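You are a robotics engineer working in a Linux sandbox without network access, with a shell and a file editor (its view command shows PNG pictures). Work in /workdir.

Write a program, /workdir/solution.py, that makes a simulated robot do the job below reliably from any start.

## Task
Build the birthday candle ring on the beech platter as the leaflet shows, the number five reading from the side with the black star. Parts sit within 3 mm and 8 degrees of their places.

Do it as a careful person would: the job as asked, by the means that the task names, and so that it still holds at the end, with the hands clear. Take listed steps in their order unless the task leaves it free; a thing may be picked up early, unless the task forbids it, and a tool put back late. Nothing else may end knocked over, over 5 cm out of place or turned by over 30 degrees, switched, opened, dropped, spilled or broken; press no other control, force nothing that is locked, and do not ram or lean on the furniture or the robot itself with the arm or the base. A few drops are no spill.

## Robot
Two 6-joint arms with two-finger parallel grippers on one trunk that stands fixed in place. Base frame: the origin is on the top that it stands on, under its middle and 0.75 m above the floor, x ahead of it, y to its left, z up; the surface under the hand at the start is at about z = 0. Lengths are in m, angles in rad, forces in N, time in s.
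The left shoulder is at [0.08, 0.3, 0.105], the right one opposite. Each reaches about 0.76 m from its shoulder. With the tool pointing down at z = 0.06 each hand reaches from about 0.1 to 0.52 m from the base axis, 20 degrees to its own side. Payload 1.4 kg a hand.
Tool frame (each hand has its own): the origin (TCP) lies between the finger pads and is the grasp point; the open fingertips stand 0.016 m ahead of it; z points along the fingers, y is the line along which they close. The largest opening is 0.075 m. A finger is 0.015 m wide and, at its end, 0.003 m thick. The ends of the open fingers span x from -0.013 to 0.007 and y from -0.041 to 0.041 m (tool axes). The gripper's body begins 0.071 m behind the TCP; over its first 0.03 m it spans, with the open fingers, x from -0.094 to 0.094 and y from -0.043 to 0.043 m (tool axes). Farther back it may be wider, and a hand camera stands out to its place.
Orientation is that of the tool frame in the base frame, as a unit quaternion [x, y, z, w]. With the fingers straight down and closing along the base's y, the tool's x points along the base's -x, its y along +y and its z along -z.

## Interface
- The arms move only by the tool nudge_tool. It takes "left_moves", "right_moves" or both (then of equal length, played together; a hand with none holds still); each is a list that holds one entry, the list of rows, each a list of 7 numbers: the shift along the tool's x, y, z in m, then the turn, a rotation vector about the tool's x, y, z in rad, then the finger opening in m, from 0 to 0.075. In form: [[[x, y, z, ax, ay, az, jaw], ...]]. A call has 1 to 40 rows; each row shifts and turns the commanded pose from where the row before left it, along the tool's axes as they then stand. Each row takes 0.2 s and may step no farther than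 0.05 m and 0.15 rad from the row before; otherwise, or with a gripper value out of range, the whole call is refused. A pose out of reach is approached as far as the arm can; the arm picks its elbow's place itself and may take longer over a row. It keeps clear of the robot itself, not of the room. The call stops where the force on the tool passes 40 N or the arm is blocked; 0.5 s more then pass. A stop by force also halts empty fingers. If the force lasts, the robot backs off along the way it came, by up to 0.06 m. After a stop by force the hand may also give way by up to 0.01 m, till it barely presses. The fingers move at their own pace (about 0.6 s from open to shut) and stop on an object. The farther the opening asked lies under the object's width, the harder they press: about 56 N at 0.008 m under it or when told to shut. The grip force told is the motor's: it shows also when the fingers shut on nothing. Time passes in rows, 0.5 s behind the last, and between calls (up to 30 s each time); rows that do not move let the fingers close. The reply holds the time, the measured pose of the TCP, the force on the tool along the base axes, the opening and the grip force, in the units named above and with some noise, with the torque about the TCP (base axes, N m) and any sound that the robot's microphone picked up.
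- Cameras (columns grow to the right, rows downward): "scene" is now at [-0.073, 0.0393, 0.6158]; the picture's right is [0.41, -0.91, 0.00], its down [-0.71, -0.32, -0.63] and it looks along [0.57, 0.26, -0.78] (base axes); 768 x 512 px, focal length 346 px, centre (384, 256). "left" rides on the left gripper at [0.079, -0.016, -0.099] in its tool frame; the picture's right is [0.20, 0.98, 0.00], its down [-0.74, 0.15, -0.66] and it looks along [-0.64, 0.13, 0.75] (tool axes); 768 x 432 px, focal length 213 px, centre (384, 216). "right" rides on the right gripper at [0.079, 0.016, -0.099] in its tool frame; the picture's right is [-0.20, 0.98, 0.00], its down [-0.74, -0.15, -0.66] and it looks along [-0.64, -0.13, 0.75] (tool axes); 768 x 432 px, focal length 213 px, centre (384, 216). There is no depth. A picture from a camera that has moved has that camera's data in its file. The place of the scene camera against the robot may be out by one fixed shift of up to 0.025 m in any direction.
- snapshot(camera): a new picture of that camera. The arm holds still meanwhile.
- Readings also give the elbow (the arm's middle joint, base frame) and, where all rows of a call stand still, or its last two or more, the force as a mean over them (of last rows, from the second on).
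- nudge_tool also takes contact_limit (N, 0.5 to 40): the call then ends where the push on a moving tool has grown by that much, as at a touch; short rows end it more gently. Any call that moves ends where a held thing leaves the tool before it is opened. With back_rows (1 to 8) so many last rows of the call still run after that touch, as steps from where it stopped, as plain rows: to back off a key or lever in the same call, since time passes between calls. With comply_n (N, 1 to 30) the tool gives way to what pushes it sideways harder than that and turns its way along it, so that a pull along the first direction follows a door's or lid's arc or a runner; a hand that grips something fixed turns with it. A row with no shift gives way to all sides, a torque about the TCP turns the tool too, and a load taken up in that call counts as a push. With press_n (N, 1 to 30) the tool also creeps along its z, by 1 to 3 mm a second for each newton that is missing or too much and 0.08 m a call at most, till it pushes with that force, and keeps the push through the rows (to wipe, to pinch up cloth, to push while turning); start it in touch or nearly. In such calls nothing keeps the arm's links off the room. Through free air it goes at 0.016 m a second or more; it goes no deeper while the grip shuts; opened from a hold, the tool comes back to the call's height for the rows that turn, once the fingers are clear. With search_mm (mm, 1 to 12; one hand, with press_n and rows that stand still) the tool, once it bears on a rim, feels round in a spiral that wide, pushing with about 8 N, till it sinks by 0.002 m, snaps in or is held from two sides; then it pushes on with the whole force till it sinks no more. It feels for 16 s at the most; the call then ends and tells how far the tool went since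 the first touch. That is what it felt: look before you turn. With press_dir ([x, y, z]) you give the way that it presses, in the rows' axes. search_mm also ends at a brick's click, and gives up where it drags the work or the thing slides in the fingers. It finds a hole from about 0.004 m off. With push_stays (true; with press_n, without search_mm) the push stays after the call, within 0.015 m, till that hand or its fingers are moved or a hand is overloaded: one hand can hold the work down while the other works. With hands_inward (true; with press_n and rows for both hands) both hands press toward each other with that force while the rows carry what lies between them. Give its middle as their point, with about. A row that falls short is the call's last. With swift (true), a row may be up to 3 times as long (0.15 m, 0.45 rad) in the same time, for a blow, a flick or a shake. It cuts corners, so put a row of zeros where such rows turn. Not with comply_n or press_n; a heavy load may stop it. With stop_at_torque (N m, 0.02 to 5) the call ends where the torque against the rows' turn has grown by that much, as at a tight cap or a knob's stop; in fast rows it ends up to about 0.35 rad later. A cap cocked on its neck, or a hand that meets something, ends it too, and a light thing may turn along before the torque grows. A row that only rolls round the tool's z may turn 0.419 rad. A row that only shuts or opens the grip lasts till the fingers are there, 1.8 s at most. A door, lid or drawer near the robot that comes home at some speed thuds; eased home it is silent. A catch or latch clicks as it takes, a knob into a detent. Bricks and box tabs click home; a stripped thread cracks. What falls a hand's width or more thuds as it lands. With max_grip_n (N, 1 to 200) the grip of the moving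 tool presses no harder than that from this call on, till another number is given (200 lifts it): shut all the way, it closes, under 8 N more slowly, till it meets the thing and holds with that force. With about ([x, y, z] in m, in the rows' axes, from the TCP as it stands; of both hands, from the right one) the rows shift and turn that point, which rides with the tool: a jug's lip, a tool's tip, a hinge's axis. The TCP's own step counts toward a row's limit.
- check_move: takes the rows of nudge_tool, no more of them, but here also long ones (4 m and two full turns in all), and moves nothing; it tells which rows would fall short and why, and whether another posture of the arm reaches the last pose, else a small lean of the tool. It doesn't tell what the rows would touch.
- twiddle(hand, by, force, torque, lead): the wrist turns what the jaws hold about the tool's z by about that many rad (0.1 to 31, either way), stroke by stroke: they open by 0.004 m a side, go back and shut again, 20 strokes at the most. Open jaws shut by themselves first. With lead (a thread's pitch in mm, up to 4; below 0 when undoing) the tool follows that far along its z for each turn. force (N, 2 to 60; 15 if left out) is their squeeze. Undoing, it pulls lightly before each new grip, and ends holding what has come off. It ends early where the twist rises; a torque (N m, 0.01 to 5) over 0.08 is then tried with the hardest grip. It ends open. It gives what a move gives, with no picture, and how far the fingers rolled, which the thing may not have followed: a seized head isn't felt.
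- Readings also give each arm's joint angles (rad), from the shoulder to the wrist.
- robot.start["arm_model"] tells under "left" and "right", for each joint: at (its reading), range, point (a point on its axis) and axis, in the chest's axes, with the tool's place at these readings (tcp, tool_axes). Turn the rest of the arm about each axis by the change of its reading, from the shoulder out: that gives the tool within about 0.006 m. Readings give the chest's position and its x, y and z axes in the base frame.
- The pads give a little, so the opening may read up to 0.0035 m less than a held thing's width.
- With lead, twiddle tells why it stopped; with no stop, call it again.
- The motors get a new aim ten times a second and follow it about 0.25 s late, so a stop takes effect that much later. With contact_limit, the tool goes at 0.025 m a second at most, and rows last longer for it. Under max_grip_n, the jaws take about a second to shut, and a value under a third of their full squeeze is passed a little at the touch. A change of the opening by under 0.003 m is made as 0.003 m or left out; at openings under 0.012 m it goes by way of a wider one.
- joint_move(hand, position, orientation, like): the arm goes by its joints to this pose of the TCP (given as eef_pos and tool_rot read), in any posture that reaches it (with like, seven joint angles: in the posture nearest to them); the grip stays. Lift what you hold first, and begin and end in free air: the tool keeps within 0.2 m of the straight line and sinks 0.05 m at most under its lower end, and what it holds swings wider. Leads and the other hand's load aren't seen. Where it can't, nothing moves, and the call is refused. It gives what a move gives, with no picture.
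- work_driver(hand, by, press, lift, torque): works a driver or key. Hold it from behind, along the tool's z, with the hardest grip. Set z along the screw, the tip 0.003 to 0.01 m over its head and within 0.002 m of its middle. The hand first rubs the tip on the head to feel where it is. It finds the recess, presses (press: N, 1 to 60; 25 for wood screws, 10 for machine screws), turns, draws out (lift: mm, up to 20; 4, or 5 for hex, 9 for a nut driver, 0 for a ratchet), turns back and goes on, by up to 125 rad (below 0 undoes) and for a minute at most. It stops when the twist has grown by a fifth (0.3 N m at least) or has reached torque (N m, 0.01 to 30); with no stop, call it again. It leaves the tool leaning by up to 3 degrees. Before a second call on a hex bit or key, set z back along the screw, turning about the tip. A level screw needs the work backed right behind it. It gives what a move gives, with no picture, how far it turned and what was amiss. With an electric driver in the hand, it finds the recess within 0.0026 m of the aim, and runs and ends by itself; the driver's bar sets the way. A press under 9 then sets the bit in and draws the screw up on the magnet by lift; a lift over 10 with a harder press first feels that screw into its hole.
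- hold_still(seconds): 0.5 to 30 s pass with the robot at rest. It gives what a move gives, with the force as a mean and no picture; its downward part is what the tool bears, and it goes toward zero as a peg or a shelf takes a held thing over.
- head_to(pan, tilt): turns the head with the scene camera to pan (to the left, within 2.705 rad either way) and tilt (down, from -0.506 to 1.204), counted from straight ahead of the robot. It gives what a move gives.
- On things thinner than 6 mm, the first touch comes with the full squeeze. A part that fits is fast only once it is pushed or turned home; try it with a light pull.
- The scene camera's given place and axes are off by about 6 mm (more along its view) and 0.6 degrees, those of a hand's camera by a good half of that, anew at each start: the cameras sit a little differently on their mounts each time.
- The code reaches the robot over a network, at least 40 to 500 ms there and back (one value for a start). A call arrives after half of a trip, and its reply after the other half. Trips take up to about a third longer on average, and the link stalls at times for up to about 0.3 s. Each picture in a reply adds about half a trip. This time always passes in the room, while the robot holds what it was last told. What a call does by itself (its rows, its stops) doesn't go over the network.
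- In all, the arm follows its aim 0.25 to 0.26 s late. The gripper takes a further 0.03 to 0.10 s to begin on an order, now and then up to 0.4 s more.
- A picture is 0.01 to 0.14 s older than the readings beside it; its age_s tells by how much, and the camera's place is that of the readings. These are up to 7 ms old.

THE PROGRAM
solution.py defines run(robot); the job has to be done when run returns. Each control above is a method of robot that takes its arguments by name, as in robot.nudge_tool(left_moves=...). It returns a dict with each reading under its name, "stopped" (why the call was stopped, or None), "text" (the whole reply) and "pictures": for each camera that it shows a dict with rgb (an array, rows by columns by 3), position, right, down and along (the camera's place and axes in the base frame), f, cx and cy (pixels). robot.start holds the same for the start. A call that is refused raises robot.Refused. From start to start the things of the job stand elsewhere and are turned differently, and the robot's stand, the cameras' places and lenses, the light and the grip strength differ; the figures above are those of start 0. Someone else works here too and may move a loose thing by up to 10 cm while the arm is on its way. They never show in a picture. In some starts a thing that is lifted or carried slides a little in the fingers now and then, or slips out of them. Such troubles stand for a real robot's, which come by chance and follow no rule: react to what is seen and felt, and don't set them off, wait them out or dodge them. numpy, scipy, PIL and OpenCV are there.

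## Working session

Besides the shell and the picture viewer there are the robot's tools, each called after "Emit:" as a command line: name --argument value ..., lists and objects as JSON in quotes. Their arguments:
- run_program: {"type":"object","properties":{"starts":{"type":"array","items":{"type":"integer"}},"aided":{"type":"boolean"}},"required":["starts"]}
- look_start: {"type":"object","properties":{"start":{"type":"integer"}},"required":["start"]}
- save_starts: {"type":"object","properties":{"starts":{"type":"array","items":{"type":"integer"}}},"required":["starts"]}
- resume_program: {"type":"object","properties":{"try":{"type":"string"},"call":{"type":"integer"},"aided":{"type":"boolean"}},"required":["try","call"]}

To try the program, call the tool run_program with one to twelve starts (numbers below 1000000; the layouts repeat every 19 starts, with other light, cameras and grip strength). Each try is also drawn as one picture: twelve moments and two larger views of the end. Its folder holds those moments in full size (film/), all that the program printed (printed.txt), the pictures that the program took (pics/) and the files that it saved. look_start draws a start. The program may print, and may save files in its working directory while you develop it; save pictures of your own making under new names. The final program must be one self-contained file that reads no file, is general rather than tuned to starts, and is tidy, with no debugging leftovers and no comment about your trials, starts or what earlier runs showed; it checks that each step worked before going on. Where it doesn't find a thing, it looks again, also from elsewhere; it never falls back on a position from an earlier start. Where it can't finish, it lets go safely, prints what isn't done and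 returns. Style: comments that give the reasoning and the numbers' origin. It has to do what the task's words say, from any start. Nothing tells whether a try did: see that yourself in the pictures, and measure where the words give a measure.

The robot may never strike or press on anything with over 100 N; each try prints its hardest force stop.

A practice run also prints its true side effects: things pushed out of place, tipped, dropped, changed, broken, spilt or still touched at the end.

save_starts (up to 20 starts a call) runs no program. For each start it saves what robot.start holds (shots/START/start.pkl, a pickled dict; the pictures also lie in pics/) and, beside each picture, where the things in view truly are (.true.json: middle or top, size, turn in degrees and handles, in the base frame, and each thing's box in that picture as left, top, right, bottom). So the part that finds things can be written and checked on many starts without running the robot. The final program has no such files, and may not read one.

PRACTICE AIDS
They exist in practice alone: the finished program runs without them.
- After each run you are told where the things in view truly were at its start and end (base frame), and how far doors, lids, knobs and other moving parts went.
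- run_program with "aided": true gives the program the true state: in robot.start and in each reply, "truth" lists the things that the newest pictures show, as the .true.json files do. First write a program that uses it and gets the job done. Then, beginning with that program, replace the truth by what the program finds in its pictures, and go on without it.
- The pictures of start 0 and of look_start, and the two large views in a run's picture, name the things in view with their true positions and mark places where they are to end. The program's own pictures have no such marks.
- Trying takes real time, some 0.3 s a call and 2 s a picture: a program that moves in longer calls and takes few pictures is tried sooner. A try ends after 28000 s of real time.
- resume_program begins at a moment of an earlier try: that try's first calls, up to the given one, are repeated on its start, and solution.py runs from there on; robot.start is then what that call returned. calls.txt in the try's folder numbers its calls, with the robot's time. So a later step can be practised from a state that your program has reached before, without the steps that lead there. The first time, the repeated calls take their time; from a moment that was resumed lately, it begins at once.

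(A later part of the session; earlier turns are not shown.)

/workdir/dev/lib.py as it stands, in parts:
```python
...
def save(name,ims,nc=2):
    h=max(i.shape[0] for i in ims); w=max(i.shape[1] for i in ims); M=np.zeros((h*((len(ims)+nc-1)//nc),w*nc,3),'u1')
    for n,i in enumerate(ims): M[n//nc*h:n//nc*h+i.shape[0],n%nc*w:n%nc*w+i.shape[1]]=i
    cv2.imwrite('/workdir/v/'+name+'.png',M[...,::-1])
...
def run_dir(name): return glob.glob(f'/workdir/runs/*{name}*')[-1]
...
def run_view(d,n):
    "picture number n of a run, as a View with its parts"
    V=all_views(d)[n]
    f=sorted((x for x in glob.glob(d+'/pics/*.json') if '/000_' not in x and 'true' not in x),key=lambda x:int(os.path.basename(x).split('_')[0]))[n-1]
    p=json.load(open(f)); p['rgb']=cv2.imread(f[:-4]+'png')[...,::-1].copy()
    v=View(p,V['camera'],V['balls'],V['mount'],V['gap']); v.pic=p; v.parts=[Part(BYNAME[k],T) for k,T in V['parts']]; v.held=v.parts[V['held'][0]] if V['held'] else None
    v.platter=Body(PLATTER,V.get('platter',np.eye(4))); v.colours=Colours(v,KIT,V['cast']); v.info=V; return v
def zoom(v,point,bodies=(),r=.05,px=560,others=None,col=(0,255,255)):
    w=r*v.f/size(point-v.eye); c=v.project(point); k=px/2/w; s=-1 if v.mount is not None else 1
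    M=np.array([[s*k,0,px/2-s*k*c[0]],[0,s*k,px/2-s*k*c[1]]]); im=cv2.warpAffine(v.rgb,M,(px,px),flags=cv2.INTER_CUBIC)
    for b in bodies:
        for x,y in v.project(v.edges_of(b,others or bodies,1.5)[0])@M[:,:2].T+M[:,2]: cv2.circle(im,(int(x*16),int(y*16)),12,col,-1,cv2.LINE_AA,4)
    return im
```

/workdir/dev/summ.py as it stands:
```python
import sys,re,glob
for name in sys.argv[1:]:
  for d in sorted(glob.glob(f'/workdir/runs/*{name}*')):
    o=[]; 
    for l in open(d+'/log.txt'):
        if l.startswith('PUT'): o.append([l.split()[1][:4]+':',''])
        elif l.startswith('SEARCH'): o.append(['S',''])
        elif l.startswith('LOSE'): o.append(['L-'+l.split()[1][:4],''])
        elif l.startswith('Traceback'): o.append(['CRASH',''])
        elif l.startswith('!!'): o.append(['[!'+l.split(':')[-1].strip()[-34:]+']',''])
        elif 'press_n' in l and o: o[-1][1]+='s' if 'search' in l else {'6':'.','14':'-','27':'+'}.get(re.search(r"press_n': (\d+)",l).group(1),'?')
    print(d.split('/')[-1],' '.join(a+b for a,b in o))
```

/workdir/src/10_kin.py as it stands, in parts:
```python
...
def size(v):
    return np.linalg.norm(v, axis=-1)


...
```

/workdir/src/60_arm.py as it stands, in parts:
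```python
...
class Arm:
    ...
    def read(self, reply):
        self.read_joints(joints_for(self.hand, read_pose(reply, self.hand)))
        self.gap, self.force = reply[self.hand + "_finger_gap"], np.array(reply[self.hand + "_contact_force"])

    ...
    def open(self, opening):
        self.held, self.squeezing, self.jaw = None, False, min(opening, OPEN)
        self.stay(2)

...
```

Emit:
run_program --starts '[76,78,79,82,83,87]'

```text
start 76: the program ran to its end; ended at 812 s after 487 calls; force stops 0; side effects: none; picture: runs/014_start76/film.png
truly, at the start (base frame, m): beech platter middle [0.313, 0.155, 0.026], turned -89.0 degrees; red ring quarter middle [0.331, -0.079, 0.02], turned -89.0 degrees; yellow ring quarter middle [0.399, 0.392, 0.02], turned -89.0 degrees; green ring quarter middle [0.319, 0.39, 0.02], turned -89.0 degrees; blue ring quarter middle [0.411, -0.077, 0.02], turned -89.0 degrees; candle cup middle [0.195, 0.47, 0.024], turned -89.0 degrees; birthday candle middle [0.25, 0.014, 0.047], turned -89.0 degrees; candle cup middle [0.112, 0.478, 0.013], turned -76.0 degrees; birthday candle middle [0.251, -0.03, 0.047], turned -89.0 degrees; candle cup middle [0.135, 0.274, 0.013], turned 171.0 degrees; birthday candle middle [0.252, -0.074, 0.047], turned -89.0 degrees; birthday candle middle [0.253, -0.118, 0.047], turned -89.0 degrees; birthday candle middle [0.255, -0.162, 0.047], turned -89.0 degrees; heart figure middle [0.185, -0.018, 0.034], turned -89.0 degrees; tree figure middle [0.187, -0.091, 0.038], turned -89.0 degrees; flower figure middle [0.189, -0.164, 0.036], turned -89.0 degrees
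truly, at the end (base frame, m): beech platter middle [0.313, 0.155, 0.026], turned -89.0 degrees; red ring quarter middle [0.363, 0.209, 0.038], turned -44.0 degrees; yellow ring quarter middle [0.365, 0.104, 0.038], turned -134.0 degrees; green ring quarter middle [0.262, 0.102, 0.038], turned 136.0 degrees; blue ring quarter middle [0.26, 0.206, 0.038], turned 47.0 degrees; candle cup middle [0.389, 0.125, 0.05], turned 123.0 degrees; birthday candle middle [0.25, 0.014, 0.047], turned -89.0 degrees; candle cup middle [0.388, 0.189, 0.05], turned 97.0 degrees; birthday candle middle [0.251, -0.03, 0.047], turned -89.0 degrees; candle cup middle [0.135, 0.274, 0.013], turned 171.0 degrees; birthday candle middle [0.252, -0.074, 0.047], turned -89.0 degrees; candle cup middle [0.133, 0.341, 0.013], turned -180.0 degrees; birthday candle middle [0.253, -0.118, 0.047], turned -89.0 degrees; candle cup middle [0.342, 0.233, 0.05], turned 134.0 degrees; birthday candle middle [0.255, -0.162, 0.047], turned -89.0 degrees; heart figure middle [0.185, -0.018, 0.034], turned -89.0 degrees
150 blue quarter: the blue quarter isn't where it was
362 cup at 67.5 degrees: the fingers didn't close on the cup as they should
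411 cup at -67.5 degrees: the fingers didn't close on the cup as they should
425 cup at -67.5 degrees: the fingers didn't close on the cup as they should
439 cup at -67.5 degrees: the fingers didn't close on the cup as they should
453 cup at -67.5 degrees: the fingers didn't close on the cup as they should
467 cup at -67.5 degrees: the fingers didn't close on the cup as they should
481 cup at -67.5 degrees: the fingers didn't close on the cup as they should
484 cup at -67.5 degrees: things lie otherwise than they seemed
487 cup at -67.5 degrees: things lie otherwise than they seemed
 line 1324, in rise
    self.send(tool_pose(self.hand, self.path([self.raised(self.q, h) for h in np.linspace(0, lift, 5)], 0.01)))
    ~~~~~~~~~^^^^^^^^^^^^^^^^^^^^^^^^^^^^^^^^^^^^^^^^^^^^^^^^^^^^^^^^^^^^^^^^^^^^^^^^^^^^^^^^^^^^^^^^^^^^^^^^^^
  File "solution.py", line 1200, in send
    reply = self.cell.call("nudge_tool", **{self.hand + "_moves": [rows[k:k + 40]]}, **options)
  File "solution.py", line 2086, in _c
    if _S['n'] > 1500 or _S.get('tr', 0) > 9: raise RuntimeError('dev abort')
                                              ^^^^^^^^^^^^^^^^^^^^^^^^^^^^^^^
RuntimeError: dev abort

calls 487 pics 102 time 811.3 cpu 116

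start 78: the program ran to its end; ended at 830 s after 574 calls; force stops 0; side effects: none; picture: runs/014_start78/film.png
truly, at the start (base frame, m): beech platter middle [0.315, 0.366, 0.026], turned -89.0 degrees; red ring quarter middle [0.334, 0.131, 0.02], turned -89.0 degrees; yellow ring quarter middle [0.402, 0.603, 0.02], turned -89.0 degrees; green ring quarter middle [0.322, 0.601, 0.02], turned -89.0 degrees; blue ring quarter middle [0.414, 0.133, 0.02], turned -89.0 degrees; candle cup middle [0.16, 0.495, 0.024], turned 175.0 degrees; birthday candle middle [0.253, 0.224, 0.047], turned -89.0 degrees; candle cup middle [0.132, 0.606, 0.013], turned 126.0 degrees; birthday candle middle [0.254, 0.18, 0.047], turned -89.0 degrees; candle cup middle [0.2, 0.573, 0.024], turned -89.0 degrees; birthday candle middle [0.255, 0.136, 0.047], turned -89.0 degrees; candle cup middle [0.094, 0.667, 0.013], turned -98.0 degrees; birthday candle middle [0.256, 0.092, 0.047], turned -89.0 degrees; candle cup middle [0.087, 0.463, 0.013], turned -150.0 degrees; birthday candle middle [0.257, 0.048, 0.047], turned -89.0 degrees; heart figure middle [0.188, 0.193, 0.034], turned -89.0 degrees
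truly, at the end (base frame, m): beech platter middle [0.316, 0.366, 0.026], turned -89.0 degrees; red ring quarter middle [0.366, 0.419, 0.038], turned -43.0 degrees; yellow ring quarter middle [0.368, 0.315, 0.038], turned -133.0 degrees; green ring quarter middle [0.265, 0.313, 0.038], turned 136.0 degrees; blue ring quarter middle [0.262, 0.417, 0.038], turned 47.0 degrees; candle cup middle [0.391, 0.399, 0.05], turned -170.0 degrees; birthday candle middle [0.349, 0.29, 0.085], turned -88.0 degrees; candle cup middle [0.346, 0.443, 0.05], turned -20.0 degrees; birthday candle middle [0.346, 0.443, 0.085], turned 3.0 degrees; candle cup middle [0.239, 0.333, 0.05], turned 121.0 degrees; birthday candle middle [0.239, 0.333, 0.085], turned -18.0 degrees; candle cup middle [0.349, 0.29, 0.05], turned 160.0 degrees; birthday candle middle [0.392, 0.336, 0.085], turned -29.0 degrees; candle cup middle [0.392, 0.336, 0.05], turned 35.0 degrees; birthday candle middle [0.391, 0.399, 0.085], turned 1.0 degrees; heart figure middle [0.281, 0.443, 0.06], turned 93.0 degrees
574 the ring is built
worst 1.3 mm candle in the cup at -22.5 degrees; 1.2 deg flower at 157.5 degrees
calls 574 pics 134 time 830.4 cpu 111

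start 79: the program ran to its end; ended at 1682 s after 914 calls; force stops 0; side effects: none; picture: runs/014_start79/film.png
truly, at the start (base frame, m): beech platter middle [0.3, 0.345, 0.026], turned -90.0 degrees; red ring quarter middle [0.313, 0.11, 0.02], turned -90.0 degrees; yellow ring quarter middle [0.393, 0.58, 0.02], turned -90.0 degrees; green ring quarter middle [0.313, 0.58, 0.02], turned -90.0 degrees; blue ring quarter middle [0.393, 0.11, 0.02], turned -90.0 degrees; candle cup middle [0.19, 0.663, 0.024], turned -90.0 degrees; birthday candle middle [0.234, 0.205, 0.047], turned -90.0 degrees; candle cup middle [0.117, 0.461, 0.012], turned 90.0 degrees; birthday candle middle [0.234, 0.161, 0.047], turned -90.0 degrees; candle cup middle [0.463, 0.376, 0.012], turned 89.0 degrees; birthday candle middle [0.234, 0.117, 0.047], turned -90.0 degrees; candle cup middle [0.163, 0.562, 0.024], turned 75.0 degrees; birthday candle middle [0.234, 0.073, 0.047], turned -90.0 degrees; candle cup middle [0.138, 0.716, 0.012], turned -173.0 degrees; birthday candle middle [0.234, 0.029, 0.047], turned -90.0 degrees; heart figure middle [0.371, 0.209, 0.034], turned 175.0 degrees
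truly, at the end (base frame, m): beech platter middle [0.303, 0.343, 0.026], turned -89.0 degrees; red ring quarter middle [0.355, 0.396, 0.038], turned -44.0 degrees; yellow ring quarter middle [0.356, 0.292, 0.038], turned -134.0 degrees; green ring quarter middle [0.252, 0.291, 0.038], turned 136.0 degrees; blue ring quarter middle [0.251, 0.395, 0.038], turned 46.0 degrees; candle cup middle [0.38, 0.325, 0.06], turned -12.0 degrees; birthday candle middle [0.234, 0.205, 0.047], turned -90.0 degrees; candle cup middle [0.335, 0.421, 0.05], turned -140.0 degrees; birthday candle middle [0.234, 0.161, 0.047], turned -90.0 degrees; candle cup middle [0.482, 0.231, 0.012], turned -14.0 degrees; birthday candle middle [0.379, 0.376, 0.085], turned -14.0 degrees; candle cup middle [0.38, 0.376, 0.05], turned 30.0 degrees; birthday candle middle [0.234, 0.073, 0.047], turned -120.0 degrees; candle cup middle [0.228, 0.31, 0.05], turned 106.0 degrees; birthday candle middle [0.457, 0.277, 0.013], turned 52.0 degrees; heart figure middle [0.271, 0.42, 0.06], turned -88.0 degrees
385 cup at -157.5 degrees: it isn't seen to stand as it should
755 candle in the cup at -22.5 degrees: the candle doesn't go in
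824 candle in the cup at -22.5 degrees: the cup at -22.5 degrees isn't in its place
906 cup at -22.5 degrees: it isn't seen to stand as it should
914 cup at -22.5 degrees: the hands can't get at the cup
914 cup at -22.5 degrees: the hands can't get at the cup
914 cup at -22.5 degrees: the hands can't get at the cup
914 cup at -22.5 degrees: the hands can't get at the cup
914 cup at -22.5 degrees: the hands can't get at the cup
914 cup at -22.5 degrees: the hands can't get at the cup
914 cup at -22.5 degrees: the hands can't get at the cup
tion.py", line 2069, in run
    cell.working.travel(PARKED[cell.working.hand])
    ~~~~~~~~~~~~~~~~~~~^^^^^^^^^^^^^^^^^^^^^^^^^^^
  File "solution.py", line 1315, in travel
    stopped = self.send(tool_pose(self.hand, self.path(stops, 0.024)))
  File "solution.py", line 1200, in send
    reply = self.cell.call("nudge_tool", **{self.hand + "_moves": [rows[k:k + 40]]}, **options)
  File "solution.py", line 2086, in _c
    if _S['n'] > 1500 or _S.get('tr', 0) > 9: raise RuntimeError('dev abort')
                                              ^^^^^^^^^^^^^^^^^^^^^^^^^^^^^^^
RuntimeError: dev abort

calls 914 pics 209 time 1679.5 cpu 292

start 82: the program ran to its end; ended at 1198 s after 694 calls; force stops 0; side effects: none; picture: runs/014_start82/film.png
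truly, at the start (base frame, m): beech platter middle [0.32, 0.355, 0.026], turned -92.0 degrees; red ring quarter middle [0.325, 0.12, 0.02], turned -92.0 degrees; yellow ring quarter middle [0.42, 0.587, 0.02], turned -92.0 degrees; green ring quarter middle [0.341, 0.59, 0.02], turned -92.0 degrees; blue ring quarter middle [0.448, 0.083, 0.02], turned 1.0 degrees; candle cup middle [0.195, 0.723, 0.012], turned -2.0 degrees; birthday candle middle [0.25, 0.218, 0.047], turned -92.0 degrees; candle cup middle [0.099, 0.5, 0.013], turned 31.0 degrees; birthday candle middle [0.249, 0.174, 0.047], turned -92.0 degrees; candle cup middle [0.173, 0.62, 0.024], turned -115.0 degrees; birthday candle middle [0.247, 0.13, 0.047], turned -92.0 degrees; candle cup middle [0.188, 0.502, 0.024], turned 73.0 degrees; birthday candle middle [0.246, 0.086, 0.047], turned -92.0 degrees; birthday candle middle [0.244, 0.042, 0.047], turned -92.0 degrees; heart figure middle [0.183, 0.19, 0.034], turned -92.0 degrees; tree figure middle [0.387, 0.17, 0.038], turned 112.0 degrees
truly, at the end (base frame, m): beech platter middle [0.323, 0.355, 0.026], turned -91.0 degrees; red ring quarter middle [0.375, 0.406, 0.038], turned -45.0 degrees; yellow ring quarter middle [0.374, 0.302, 0.038], turned -136.0 degrees; green ring quarter middle [0.27, 0.304, 0.038], turned 134.0 degrees; blue ring quarter middle [0.271, 0.408, 0.038], turned 45.0 degrees; candle cup middle [0.354, 0.278, 0.05], turned -106.0 degrees; birthday candle middle [0.25, 0.218, 0.047], turned -92.0 degrees; candle cup middle [0.4, 0.386, 0.05], turned -125.0 degrees; birthday candle middle [0.249, 0.174, 0.047], turned -92.0 degrees; candle cup middle [0.399, 0.322, 0.05], turned 133.0 degrees; birthday candle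 middle [0.247, 0.13, 0.047], turned -92.0 degrees; candle cup middle [0.142, 0.513, 0.013], turned 90.0 degrees; birthday candle middle [0.246, 0.086, 0.047], turned -92.0 degrees; candle cup middle [0.355, 0.431, 0.05], turned -59.0 degrees; birthday candle middle [0.244, 0.042, 0.047], turned -92.0 degrees; heart figure middle [0.184, 0.19, 0.034], turned -1.0 degrees
325 cup at -67.5 degrees: the cup has slipped out
398 cup at -157.5 degrees: the heart can't be put down as it is held
694 not done: cup at -157.5 degrees, flower at 157.5 degrees, tree at -112.5 degrees, heart at 112.5 degrees, candle in the cup at 22.5 degrees, candle in the cup at -22.5 degrees, candle in the cup at 67.5 degrees, candle in the cup at -67.5 degrees, candle in the cup at -157.5 degrees
calls 694 pics 167 time 1198.4 cpu 305

start 83: the program ran to its end; ended at 676 s after 411 calls; force stops 0; side effects: none; picture: runs/014_start83/film.png
truly, at the start (base frame, m): beech platter middle [0.3, 0.045, 0.026], turned -90.0 degrees; red ring quarter middle [0.321, -0.157, 0.02], turned -106.0 degrees; yellow ring quarter middle [0.393, 0.28, 0.02], turned -90.0 degrees; green ring quarter middle [0.313, 0.28, 0.02], turned -90.0 degrees; blue ring quarter middle [0.429, -0.172, 0.02], turned -89.0 degrees; candle cup middle [0.111, 0.224, 0.012], turned -90.0 degrees; birthday candle middle [0.234, -0.095, 0.047], turned -90.0 degrees; birthday candle middle [0.234, -0.139, 0.047], turned -90.0 degrees; candle cup middle [0.116, 0.162, 0.013], turned -72.0 degrees; birthday candle middle [0.234, -0.183, 0.047], turned -90.0 degrees; candle cup middle [0.144, 0.282, 0.024], turned 141.0 degrees; birthday candle middle [0.234, -0.227, 0.047], turned -90.0 degrees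; candle cup middle [0.472, -0.004, 0.012], turned 89.0 degrees; birthday candle middle [0.234, -0.271, 0.047], turned -90.0 degrees; heart figure middle [0.168, -0.125, 0.034], turned -90.0 degrees; tree figure middle [0.168, -0.198, 0.038], turned -90.0 degrees
truly, at the end (base frame, m): beech platter middle [0.3, 0.045, 0.026], turned -90.0 degrees; red ring quarter middle [0.352, 0.097, 0.038], turned -45.0 degrees; yellow ring quarter middle [0.352, -0.008, 0.038], turned -134.0 degrees; green ring quarter middle [0.248, -0.007, 0.038], turned 134.0 degrees; blue ring quarter middle [0.248, 0.097, 0.038], turned 46.0 degrees; candle cup middle [0.109, 0.243, 0.012], turned -88.0 degrees; birthday candle middle [0.234, -0.095, 0.047], turned -90.0 degrees; candle cup middle [0.376, 0.013, 0.05], turned 106.0 degrees; birthday candle middle [0.234, -0.139, 0.047], turned -90.0 degrees; candle cup middle [0.376, 0.076, 0.05], turned -28.0 degrees; birthday candle middle [0.234, -0.183, 0.047], turned -90.0 degrees; candle cup middle [0.331, 0.121, 0.05], turned 156.0 degrees; birthday candle middle [0.234, -0.227, 0.047], turned -90.0 degrees; candle cup middle [0.343, -0.035, 0.06], turned -164.0 degrees; birthday candle middle [0.234, -0.271, 0.047], turned -90.0 degrees; heart figure middle [0.168, -0.125, 0.034], turned -90.0 degrees
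361 cup at -157.5 degrees: the right arm didn't get there (None)
363 cup at -157.5 degrees: the right arm didn't get there (None)
365 cup at -157.5 degrees: the right arm didn't get there (None)
367 cup at -157.5 degrees: the right arm didn't get there (None)
369 cup at -157.5 degrees: the right arm didn't get there (None)
381 cup at -157.5 degrees: the hand met something
400 cup at -157.5 degrees: the fingers didn't close on the cup as they should
402 cup at -157.5 degrees: the cup isn't where it was
411 cup at -67.5 degrees: the hands can't get at the cup
411 cup at -67.5 degrees: the hands can't get at the cup
411 cup at -67.5 degrees: the hands can't get at the cup
411 cup at -67.5 degrees: the hands can't get at the cup
411 cup at -67.5 degrees: the hands can't get at the cup
411 cup at -67.5 degrees: the hands can't get at the cup
411 cup at -67.5 degrees: the hands can't get at the cup
411 cup at -67.5 degrees: the hands can't get at the cup
411 cup at -67.5 degrees: the hands can't get at the cup
411 cup at -67.5 degrees: the hands can't get at the cup
tion.py", line 2069, in run
    cell.working.travel(PARKED[cell.working.hand])
    ~~~~~~~~~~~~~~~~~~~^^^^^^^^^^^^^^^^^^^^^^^^^^^
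  File "solution.py", line 1315, in travel
    stopped = self.send(tool_pose(self.hand, self.path(stops, 0.024)))
  File "solution.py", line 1200, in send
    reply = self.cell.call("nudge_tool", **{self.hand + "_moves": [rows[k:k + 40]]}, **options)
  File "solution.py", line 2086, in _c
    if _S['n'] > 1500 or _S.get('tr', 0) > 9: raise RuntimeError('dev abort')
                                              ^^^^^^^^^^^^^^^^^^^^^^^^^^^^^^^
RuntimeError: dev abort

calls 411 pics 86 time 674.8 cpu 239

start 87: the program ran to its end; ended at 555 s after 395 calls; force stops 0; side effects: none; picture: runs/014_start87/film.png
truly, at the start (base frame, m): beech platter middle [0.304, 0.456, 0.026], turned -89.0 degrees; red ring quarter middle [0.359, 0.277, 0.02], turned 23.0 degrees; yellow ring quarter middle [0.394, 0.692, 0.02], turned -89.0 degrees; green ring quarter middle [0.314, 0.691, 0.02], turned -89.0 degrees; blue ring quarter middle [0.465, 0.17, 0.018], turned 16.0 degrees; candle cup middle [0.144, 0.559, 0.024], turned -152.0 degrees; birthday candle middle [0.24, 0.315, 0.047], turned -89.0 degrees; candle cup middle [0.115, 0.806, 0.013], turned -98.0 degrees; birthday candle middle [0.24, 0.271, 0.047], turned -89.0 degrees; candle cup middle [0.164, 0.633, 0.024], turned -171.0 degrees; birthday candle middle [0.241, 0.227, 0.047], turned -89.0 degrees; candle cup middle [0.146, 0.746, 0.024], turned 99.0 degrees; birthday candle middle [0.241, 0.183, 0.047], turned -89.0 degrees; candle cup middle [0.104, 0.618, 0.013], turned -71.0 degrees; birthday candle middle [0.242, 0.139, 0.047], turned -89.0 degrees; heart figure middle [0.174, 0.285, 0.034], turned -89.0 degrees
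truly, at the end (base frame, m): beech platter middle [0.304, 0.456, 0.026], turned -89.0 degrees; red ring quarter middle [0.356, 0.509, 0.038], turned -44.0 degrees; yellow ring quarter middle [0.357, 0.404, 0.038], turned -134.0 degrees; green ring quarter middle [0.314, 0.691, 0.02], turned -89.0 degrees; blue ring quarter middle [0.527, 0.102, 0.009], turned 45.0 degrees; candle cup middle [0.193, 0.556, 0.024], turned 173.0 degrees; birthday candle middle [0.24, 0.315, 0.047], turned -89.0 degrees; candle cup middle [0.115, 0.806, 0.013], turned -98.0 degrees; birthday candle middle [0.24, 0.271, 0.047], turned -89.0 degrees; candle cup middle [0.164, 0.633, 0.024], turned -171.0 degrees; birthday candle middle [0.241, 0.227, 0.047], turned -89.0 degrees; candle cup middle [0.146, 0.746, 0.024], turned 99.0 degrees; birthday candle middle [0.241, 0.183, 0.047], turned -89.0 degrees; candle cup middle [0.104, 0.618, 0.013], turned -71.0 degrees; birthday candle middle [0.242, 0.139, 0.047], turned -89.0 degrees; heart figure middle [0.174, 0.285, 0.034], turned -89.0 degrees
98 blue quarter: the blue quarter isn't where it was
395 not done: blue quarter, green quarter, five, cup at 22.5 degrees, cup at -22.5 degrees, cup at 67.5 degrees, cup at -67.5 degrees, cup at -157.5 degrees, flower at 157.5 degrees, tree at -112.5 degrees, heart at 112.5 degrees, candle in the cup at 22.5 degrees, candle in the cup at -22.5 degrees, candle in the cup at 67.5 degrees, candle in the cup at -67.5 degrees, candle in the cup at -157.5 degrees
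calls 395 pics 86 time 555.0 cpu 80
```

```bash
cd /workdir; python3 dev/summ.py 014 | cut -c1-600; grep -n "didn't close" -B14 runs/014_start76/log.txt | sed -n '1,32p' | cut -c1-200
```

```text
014_start76 S red:.-.-...- yell:.- L-blue [!he blue quarter isn't where it was] S blue:.- gree:.- top:. top:. five:.- cup:.- cup:.- [!'t close on the cup as they should] cup:.- [!'t close on the cup as they should] [!'t close on the cup as they should] [!'t close on the cup as they should] [!'t close on the cup as they should] [!'t close on the cup as they should] [!'t close on the cup as they should] [!ngs lie otherwise than they seemed] [!ngs lie otherwise than they seemed] CRASH CRASH
014_start78 S red:.- yell:.- blue:.- gree:..- five:.- cup:.- cup:.- cup:.- cup:.- cup:.- flow:.- tree:..- hear:.- cand:.- cand:.- cand:.-+ cand:.- cand:.- [!!! the ring is built]
014_start79 S red:.- yell:.- blue:.- gree:.- five:.- cup:.- cup:.- cup:.- top:. cup:.-+ top:. top:. cup:.- L-cup [!t isn't seen to stand as it should] S flow:.- tree:.- hear:.- cand:.-........- cand:.-+....-.-.... [!the candle doesn't go in] rack:.- cand:.-+ L-cup [!t -22.5 degrees isn't in its place] rack: rack: rack:. L-cand S L-cup top:. cup:.- L-cup [!t isn't seen to stand as it should] S [!the hands can't get at the cup] [!the hands can't get at the cup] [!the hands can't get at the cup] [!the hands can't get at the cup] [!the hands can't get at the cup] [!the hands can't get at the cup] 
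014_start82 S red:.- yell:.- blue:.- gree:.- five:.- cup:.- cup:.- cup:.- cup: L-cup [!the cup has slipped out] S top:. cup:.- rack: [!rt can't be put down as it is held] top: rack:.- rack:.- rack:.- rack:.- rack:.- rack:.- rack:.- rack:.- rack:.- rack:.- rack:.- rack:.- [!andle in the cup at -157.5 degrees]
014_start83 S red:.- yell:.- blue:.- gree:.-- five:..- cup:.- cup:.- cup:.- top:. cup:.- [! right arm didn't get there (None)] [! right arm didn't get there (None)] [! right arm didn't get there (None)] [! right arm didn't get there (None)] [! right arm didn't get there (None)] [!the hand met something] [!'t close on the cup as they should] L-cup [!the cup isn't where it was] S L-cup [!the hands can't get at the cup] [!the hands can't get at the cup] [!the hands can't get at the cup] [!the hands can't get at the cup] [!the hands can't get at the cup] [!the hands can't get at the cup] [!the han
014_start87 S red:.- yell:.- L-blue [!he blue quarter isn't where it was] S rack:.- rack:.- rack:.- rack:.- rack:.- rack:.- rack:.- rack:.- rack:.- rack:.- [!andle in the cup at -157.5 degrees]
540-  look c350 p87 sup0.88 n587 blur1.23 trim [-1.6 -0.7  0.2] [-0.1  0.3  0.2] cpu0.1 
541-  easure cup [ 0.   0.1 -0.3] [-0.  -0.   0.4] sup 0.80 0.78 0.78 0.77 0.80 0.79 0.81 0.77 n 114 at [-187.8  233.6   -0.1] tilt 0.0
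542-   c351 t606 l rows1  tool[-187.7  234.6   59. ] gap35.0 F[-1.  3.  3.]  
543-   c352 t607 l rows1  tool[-187.6  234.6   58. ] gap35.0 F[-2.1  1.9  2.6]  
544-   c353 t608 l rows6 {'contact_limit': 10} tool[-187.6  234.6   58. ] gap35.0 F[-0.2  1.3  3.3]  
545-   c354 t609 l rows3  tool[-187.6  234.6   57.9] gap35.0 F[0.1 1.2 1.6]  
546-   c355 t610 l rows3  tool[-187.6  234.6   57.9] gap35.0 F[-0.9  1.7  2.4]  
547-   c356 t611 l rows3  tool[-187.6  234.6   57.9] gap35.0 F[-0.6  1.7  1.9]  
548-   c357 t612 l rows3  tool[-187.6  234.6   57.8] gap35.0 F[0.2 1.  1.6]  
549-   c358 t613 l rows3  tool[-187.6  234.5   57.8] gap35.0 F[0.3 0.2 0.9]  
550-   c359 t614 l rows3  tool[-187.6  234.5   57.8] gap35.0 F[-0.7  1.   2. ]  
551-   c360 t615 l rows3 {'max_grip_n': 60} tool[-188.2  233.8   57.7] gap0.0 F[ 0.6 -0.4  1.7]  
552-   c361 t617 l rows2  tool[-187.6  233.9   57.8] gap35.0 F[ 1.6 -0.1 -1.1]  
553-   c362 t618 l rows1  tool[-187.6  233.9   57.8] gap35.0 F[ 1.6 -0.7 -0.8]  
554:!! cup at 67.5 degrees: the fingers didn't close on the cup as they should
--
609-   c399 t677 l rows40  tool[-175.   195.6   60.8] gap35.0 F[0.2 0.1 1.7]  
610-  look c400 p95 sup0.82 n716 blur1.23 trim [-0.5 -0.5 -0.3] [0.  0.5 0.2] cpu0.2 
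611-  easure cup [-0.  -0.1 -0.1] [-0.   0.1  0.3] sup 0.86 0.86 0.84 0.86 0.81 0.87 0.85 0.86 n 89 at [-174.8  190.    -0. ] tilt 0.0
612-   c401 t679 l rows1  tool[-172.9  195.5   56.6] gap35.0 F[ 0.9 -2.1  1.5]  
613-   c402 t680 l rows6 {'contact_limit': 10} tool[-172.9  195.7   47.7] gap35.0 F[ 0.2 -0.8  1.8]  
614-   c403 t681 l rows2  tool[-172.9  195.7   47.7] gap35.0 F[1.  0.  1.9]  
615-   c404 t682 l rows2  tool[-172.9  195.8   47.7] gap35.0 F[-0.1 -0.7  2.4]  
616-   c405 t683 l rows2  tool[-172.9  195.7   47.7] gap35.0 F[ 0.5 -0.8  0.6]  
617-   c406 t684 l rows2  tool[-172.9  195.7   47.7] gap35.0 F[0.9 0.  0.4]  
618-   c407 t684 l rows2  tool[-172.9  195.7   47.7] gap35.0 F[-0.3 -1.5  1.5]  
619-   c408 t686 l rows2  tool[-172.9  195.7   47.7] gap35.0 F[-0.1 -1.3  0.7]  
620-   c409 t687 l rows3 {'max_grip_n': 60} tool[-173.   195.7   47.2] gap0.0 F[1.4 2.9 0.8]  
621-   c410 t688 l rows2  tool[-173.   195.7   46.8] gap35.0 F[-0.3 -0.9 -1.4]  
622-   c411 t689 l rows1  tool[-172.   196.6   56.1] gap35.0 F[-1.3  2.1 -1.9]  
623:!! cup at -67.5 degrees: the fingers didn't close on the cup as they should
--
```

View /workdir/runs/014_start78/film.png

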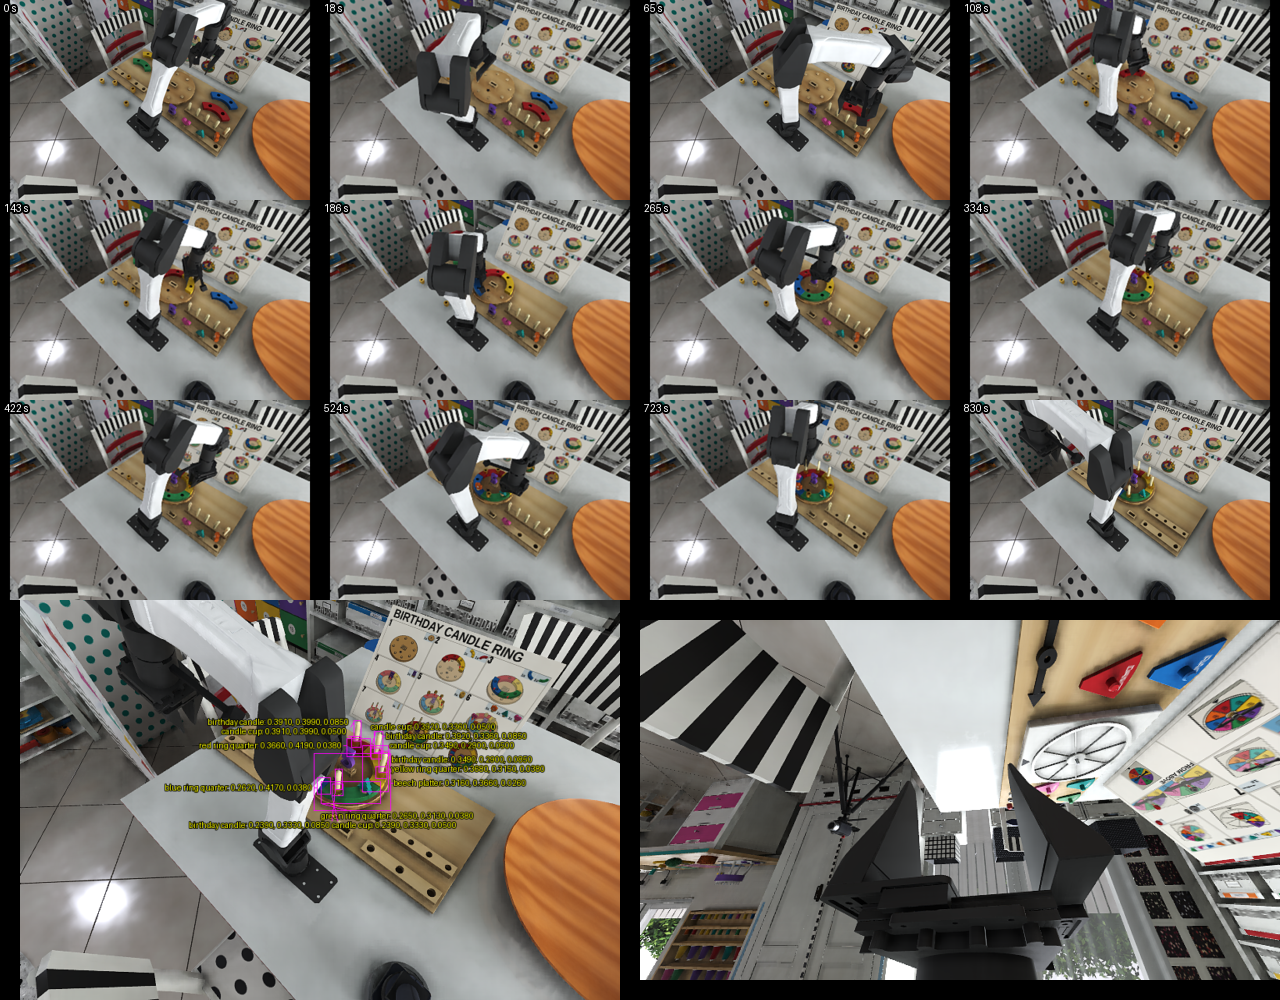

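```bash
cd /workdir; echo 83; awk '/TAKE cup/{n++} n>=5' runs/014_start83/log.txt | grep -v "rows1  tool" | sed -n '1,200p' | cut -c1-185 | grep -n "" | sed -n '18,95p'
```

```text
83
18:  easure_carrier yellow quarter [-0.5 -0.2  0. ] [ 0.   0.  -0.1] sup 0.61 0.73 n 264 at [ 52.8 -54.2  29.2] tilt 0.0
19:  look c351 p78 sup0.62 n1402 blur1.40 trim [-0.7  0.1 -0.5] [-0.  -0.2 -0.1] cpu0.3 
20:  air   cup [-0. -0. -0.] [-0. -0. -0.] sup 0.47 0.50 n 84 at [ 31.  -77.1  48.2] tilt 0.3
21:  easure_carrier yellow quarter [-0.3 -0.   0. ] [ 0.  0. -0.] sup 0.61 0.73 n 263 at [ 52.5 -54.3  29.2] tilt 0.0
22:  PUSH off(tool x,y) 0.31 0.31 h 10.9 rot [ 0.3  0.1 -0.2]
23:   c352 t548 l rows7 {'press_n': 6} tool[ 24.3 -78.4  64.5] foot[ 35.6 -78.5  36.2] gap22.8 F[-2.1  5.9  4.4]  
24:   c353 t549 l rows6 {'press_n': 14} tool[ 30.3 -79.1  61.5] foot[ 43.  -79.2  33.6] gap22.8 F[-5.2  2.1 13.8]  
25:  PUSHED True off(tool x,y) 11.94 -2.90 h -2.8 rot [-1.2 -4.   1. ]
26:RELEASE held-home [12.  -2.6 -2.8] [-1.2 -4.   1. ]
27:   c355 t552 l rows2  tool[ 28.3 -80.6  60. ] gap34.8 F[-0.2 -0.1  5.8]  
28:   c356 t553 l rows4  tool[ 22.  -77.6  75.4] gap34.8 F[-0.1 -0.5 -2.7]  
29:  look c357 p79 sup0.60 n1425 blur1.41 trim [-0.8  0.1 -0.5] [-0.  -0.2 -0.2] cpu0.4 
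30:  easure_carrier yellow quarter [ 0.  -0.1  0. ] [ 0.   0.  -0.1] sup 0.60 0.71 n 229 at [ 52.5 -54.4  29.2] tilt 0.0
31:  seated cup at -67.5 degrees True sup 0.49 n 81 [0.  0.1 0.3] [ 0.7  0.4 -0. ]
32:TAKE cup [-188.4  179.    12. ] -> top right cost 11.4 tooltilt 15 spot [ 1.   0.  13.5] grip [ 0.   0.  19.5] cpu 74
33:   c358 t565 l rows40  tool[-121.4  489.9  226.7] gap34.8 F[ 0.8 -1.1 -2.9]  
34:   c359 t568 l rows10  tool[-238.7  467.1  249.2] gap34.8 F[ 1.4  0.9 -2.3]  
35:   c360 t577 r rows40  tool[ 144.1 -210.2  179.7] gap35.2 F[-6.7 -2.1 -4.1]  
36:   c361 t582 r rows26  tool[-195.4  168.7   66.2] gap35.2 F[1.5 5.1 7. ]  
37:!! cup at -157.5 degrees: the right arm didn't get there (None)
38:   c362 t585 r rows8  tool[-196.3  170.8  122.5] gap35.2 F[ 0.6  0.2 -2.5]  
39:TAKE cup [-188.4  179.    12. ] -> top right cost 10.4 tooltilt 15 spot [ 1.   0.  13.5] grip [ 0.   0.  19.5] cpu 78
40:   c363 t590 r rows6  tool[-195.9  168.5   66.3] gap35.0 F[2.  5.4 7.6]  
41:!! cup at -157.5 degrees: the right arm didn't get there (None)
42:   c364 t593 r rows8  tool[-195.4  171.5  124.1] gap35.2 F[-0.4 -3.3 -1.6]  
43:TAKE cup [-188.4  179.    12. ] -> top right cost 10.4 tooltilt 15 spot [ 1.   0.  13.5] grip [ 0.   0.  19.5] cpu 81
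44:   c365 t598 r rows6  tool[-195.1  169.7   66.1] gap35.2 F[0.5 2.5 5.1]  
45:!! cup at -157.5 degrees: the right arm didn't get there (None)
46:   c366 t600 r rows8  tool[-196.   169.9  122.7] gap35.2 F[ 0.9  2.9 -0.4]  
47:TAKE cup [-188.4  179.    12. ] -> top right cost 10.4 tooltilt 15 spot [ 1.   0.  13.5] grip [ 0.   0.  19.5] cpu 85
48:   c367 t605 r rows6  tool[-195.3  170.8   65.4] gap35.0 F[-1.1 -3.3  4.4]  
49:!! cup at -157.5 degrees: the right arm didn't get there (None)
50:   c368 t607 r rows8  tool[-195.1  173.1  123.2] gap35.2 F[-0.3 -1.7 -2.3]  
51:TAKE cup [-188.4  179.    12. ] -> top right cost 10.4 tooltilt 15 spot [ 1.   0.  13.5] grip [ 0.   0.  19.5] cpu 89
52:   c369 t614 r rows6  tool[-196.1  169.4   65.6] gap35.2 F[1.4 3.8 7. ]  
53:!! cup at -157.5 degrees: the right arm didn't get there (None)
54:   c370 t616 r rows8  tool[-196.   170.   122.6] gap35.2 F[2.4 8.4 1.8]  
55:TAKE cup [-188.4  179.    12. ] -> top right cost 10.4 tooltilt 15 spot [ 1.   0.  13.5] grip [ 0.   0.  19.5] cpu 92
56:   c371 t621 r rows6  tool[-197.3  170.    62.5] gap35.0 F[ 1.4 -2.9 14.2]  
57:  look c372 p80 sup0.82 n968 blur1.17 trim [ 3.  -0.9  1.9] [ 0.1  0.1 -0.3] cpu0.3 
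58:  easure cup [-0.2 -0.1  0. ] [ 0.  -0.1  0.1] sup 0.84 0.85 0.84 0.85 0.83 0.85 0.84 0.85 n 110 at [-175.5  178.9   12. ] tilt 90.0
59:   c373 t622 r rows2  tool[-193.5  169.3   64.6] gap35.0 F[ 2.5 -1.9 13.3]  
60:   c374 t623 r rows2  tool[-193.5  169.3   64.6] gap35.0 F[ 2.2 -2.4 12.7]  
61:   c375 t624 r rows2  tool[-193.6  169.3   64.7] gap35.0 F[ 2.3 -2.8 13. ]  
62:   c376 t625 r rows2  tool[-193.6  169.3   64.7] gap35.0 F[ 2.6 -2.9 13.4]  
63:   c377 t626 r rows2  tool[-193.6  169.3   64.7] gap35.0 F[ 2.2 -3.2 13.6]  
64:   c378 t626 r rows2  tool[-193.6  169.4   64.7] gap35.0 F[ 1.8 -2.6 13.2]  
65:   c379 t627 r rows9 {'contact_limit': 10} tool[-193.6  169.4   64.5] gap35.0 F[ 2.4 -1.4 13.7]  
66:   c380 t628 r rows4  tool[-193.6  169.4   64.5] gap35.0 F[ 2.  -1.6 14. ]  
67:   c381 t629 r rows4  tool[-193.6  169.4   64.5] gap35.0 F[ 2.5 -2.4 15.1]  
68:!! cup at -157.5 degrees: the hand met something
69:   c382 t630 r rows8  tool[-193.6  169.4   64.5] gap35.0 F[ 3.6 -2.  14.5]  
70:TAKE cup [-188.6  178.9   12. ] -> top right cost 10.7 tooltilt 15 spot [ 0.   0.  11.5] grip [ 0.   0.  19.5] cpu 96
71:   c383 t634 r rows3  tool[-189.3  168.6   37.4] gap35.2 F[0.8 1.3 1.9]  
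72:  look c384 p81 sup0.82 n951 blur1.15 trim [ 0.2 -0.7 -0.3] [-0.1 -0.1  0. ] cpu0.3 
73:  easure cup [0. 0. 0.] [-0.1 -0.   0.2] sup 0.89 0.89 0.89 0.90 0.89 0.89 0.90 0.90 n 124 at [-175.5  178.9   12. ] tilt 90.1
74:   c391 t641 r rows4 {'contact_limit': 10} tool[-190.6  168.7   37.5] gap35.2 F[1.  2.3 1. ]  
75:   c392 t642 r rows2  tool[-190.6  168.6   37.4] gap35.2 F[0.6 1.5 1. ]  
76:   c393 t642 r rows2  tool[-190.7  168.6   37.4] gap35.2 F[0.5 1.3 1.1]  
77:   c394 t643 r rows2  tool[-190.7  168.5   37.3] gap35.2 F[0.5 1.9 1.9]  
78:   c395 t644 r rows2  tool[-190.7  168.5   37.3] gap35.2 F[0.2 1.6 0.4]  
79:   c396 t645 r rows2  tool[-190.7  168.5   37.3] gap35.2 F[1.  1.  0.9]  
80:   c397 t646 r rows2  tool[-190.7  168.5   37.3] gap35.2 F[0.6 0.6 0.7]  
81:   c398 t647 r rows3 {'max_grip_n': 60} tool[-191.1  170.7   38.2] gap0.0 F[-0.1 -2.   0.1]  
82:   c399 t648 r rows2  tool[-191.   169.9   37.8] gap35.0 F[-0.3 -1.7  0.4]  
83:!! cup at -157.5 degrees: the fingers didn't close on the cup as they should
84:   c401 t650 r rows12  tool[-191.   169.8   37.8] gap35.0 F[0.5 0.8 0.8]  
85:TAKE cup [-188.6  178.9   12. ] -> top right cost 11.7 tooltilt 15 spot [ 0.   0.  11.5] grip [ 0.   0.  19.5] cpu 99
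86:LOSE cup [-188.6  178.9   12. ] None
87:  look c402 p82 sup0.73 n908 blur1.16 trim [ 0.2 -0.7 -0.1] [-0.1 -0.1 -0. ] cpu0.2 
88:  easure cup [0. 0. 0.] [0. 0. 0.] sup  n 0 at [-175.5  178.9   12. ] tilt 90.1
89:!! cup at -157.5 degrees: the cup isn't where it was
90:   c403 t654 r rows12  tool[-191.   169.7   37.6] gap35.0 F[0.7 0.2 0.4]  
91:SEARCH ['cup']
92:   c404 t658 r rows12  tool[-192.2  171.3  126.1] gap35.0 F[3.  8.3 2.7]  
93:   c405 t666 r rows36  tool[-137.8   63.6  150.8] gap35.0 F[3.8 7.  3.3]  
94:  look c406 p83 sup0.76 n1782 blur1.16 trim [ 1.2  0.  -0.9] [-0.1 -0.1 -0.3] cpu0.2 
95:   c407 t670 r rows15  tool[-123.3 -169.2  137.2] gap35.0 F[2.9 0.9 1.1]  
```

```bash
cd /workdir; awk '/TAKE cup/{n++} n==4||n==5' runs/014_start83/log.txt | grep -v "rows1  tool" | cut -c1-175 | tail -n +14 | head -32; cat > dev/z1.py <<'E'
exec(open('/workdir/dev/lib.py').read())
d=run_dir('014_start83'); ims=[]
for n in (75,76,78,79):
    v=run_view(d,n); p=v.held or min(v.parts,key=lambda p:size(p.middle-(.032,-.077,.05)))
    ims.append(zoom(v,p.middle,[],r=.04,px=450))
for n in (75,76,78,79):
    v=run_view(d,n); p=v.held or min(v.parts,key=lambda p:size(p.middle-(.032,-.077,.05)))
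    ims.append(zoom(v,p.middle,v.parts,r=.04,px=450))
save('z',ims,4)
E
python3 dev/z1.py
```

```text
   c316 t500 l rows5 {'contact_limit': 10} tool[ 89.9 300.9  38. ] foot[ 89.8 323.4  26.8] gap22.8 F[ 0.3 -0.3  1.4]  
  look c319 p72 sup0.80 n290 blur1.39 trim [-0.6 -0.3  0.3] [0.1 0.  0.2] cpu0.1 NOT LOCATED
  air   cup [ 0.  0. -0.] [ 0.  0. -0.] sup 0.34 0.31 n 124 at [ 89.9 323.6  24.1] tilt 90.2
  PUSH off(tool x,y) 0.53 0.11 h 1.1 rot [ 0.2 -0.2 -0.1]
   c320 t504 l rows4 {'press_n': 6} tool[ 89.5 301.   33.6] foot[ 89.6 323.5  22.4] gap22.8 F[-1.5 -0.6  7.1]  
  PUSHED True off(tool x,y) 0.44 0.30 h -0.3 rot [ 0.2 -0.1 -0.1]
RELEASE held-home [-0.3  0.4 -0.3] [ 0.2 -0.1 -0.1]
   c322 t506 l rows2  tool[ 89.5 301.   33.4] gap34.8 F[-4.5  0.1  0.6]  
   c323 t508 l rows4  tool[ 89.8 301.1  58.9] gap34.8 F[ 1.4 -0.4 -2.8]  
  look c324 p73 sup0.69 n425 blur1.39 trim [-0.4 -0.9 -0.2] [0.1 0.  0.1] cpu0.2 
  easure cup [ 0.4  0.2 -0.1] [0.  0.  1.4] sup 0.50 0.53 0.46 0.44 0.50 0.53 0.44 0.42 n 130 at [ 90.4 323.3  22.9] tilt 90.0
TAKE cup [ 90.7 310.2  23. ] -> cup at -67.5 degrees left cost 4.0 tooltilt 38 spot [ 1.   0.  13.5] grip [ 0.   0.  19.5] cpu 69
   c325 t517 l rows37  tool[ 90.5 295.7  59.2] gap34.8 F[-0.6  0.6  1. ]  
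  look c326 p74 sup0.81 n636 blur1.46 trim [ 0.2 -1.3 -0.3] [ 0.  -0.  -0.1] cpu0.2 
  easure cup [ 0.2 -0.7  0.5] [-3.5 -0.  -1.1] sup 0.56 0.65 0.50 0.51 0.56 0.58 0.51 0.51 n 81 at [ 90.6 322.6  23.5] tilt 86.5
   c329 t520 l rows5 {'contact_limit': 10} tool[ 90.9 295.3  37.4] gap34.8 F[-3.4  2.2  1.2]  
   c331 t523 l rows3 {'max_grip_n': 60} tool[ 91.4 294.5  35.3] gap22.8 F[ 1.2 -0.1  1.6]  
  look c332 p75 sup0.93 n412 blur1.45 trim [-0.1 -1.2  0.1] [ 0.1 -0.1 -0.1] cpu0.1 
  STAND   cup [ 0.6 -0.   0. ] [ 0.  -0.3 -0.1] sup 0.39 0.39 n 84 at [ 91.2 322.6  23.5] tilt 86.6
   c333 t525 l rows5  tool[ 90.5 294.4  58.4] foot[ 90.5 322.4  46.1] gap22.8 F[ 0.6  0.7 -2.4]  
PUT cup at -67.5 degrees [ 31.7 -77.3  37.2] rim 47.2
   c334 t532 l rows30  tool[ 19.2 -76.9  95.1] foot[ 29.5 -76.9  66.3] gap22.8 F[ 0.5 -1.6  1.9]  
  look c335 p76 sup0.63 n1532 blur1.41 trim [-0.7 -0.1  0.1] [-0.2 -0.1 -0.2] cpu0.2 
  air   cup [-0. -0.  0.] [-0.  0.  0.] sup 0.51 0.54 n 84 at [ 29.  -77.6  66.7] tilt 0.7
  easure_carrier yellow quarter [-0.1 -0.   0. ] [ 0.   0.  -0.2] sup 0.65 0.73 n 318 at [ 53.3 -54.1  29.2] tilt 0.0
   c338 t535 l rows3 {'contact_limit': 10} tool[ 21.4 -76.6  78.8] foot[ 32.3 -76.6  50.3] gap22.8 F[ 0.5 -0.6  1.5]  
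  look c345 p77 sup0.60 n1400 blur1.40 trim [-0.5 -0.4 -0. ] [-0.1 -0.2 -0.1] cpu0.2 
  air   cup [-0.  0. -0.] [ 0.  0. -0.] sup 0.44 0.48 n 84 at [ 31.6 -77.5  48.5] tilt 0.2
  easure_carrier yellow quarter [-0.5 -0.2  0. ] [ 0.   0.  -0.1] sup 0.61 0.73 n 264 at [ 52.8 -54.2  29.2] tilt 0.0
  look c351 p78 sup0.62 n1402 blur1.40 trim [-0.7  0.1 -0.5] [-0.  -0.2 -0.1] cpu0.3 
  air   cup [-0. -0. -0.] [-0. -0. -0.] sup 0.47 0.50 n 84 at [ 31.  -77.1  48.2] tilt 0.3
  easure_carrier yellow quarter [-0.3 -0.   0. ] [ 0.  0. -0.] sup 0.61 0.73 n 263 at [ 52.5 -54.3  29.2] tilt 0.0
```

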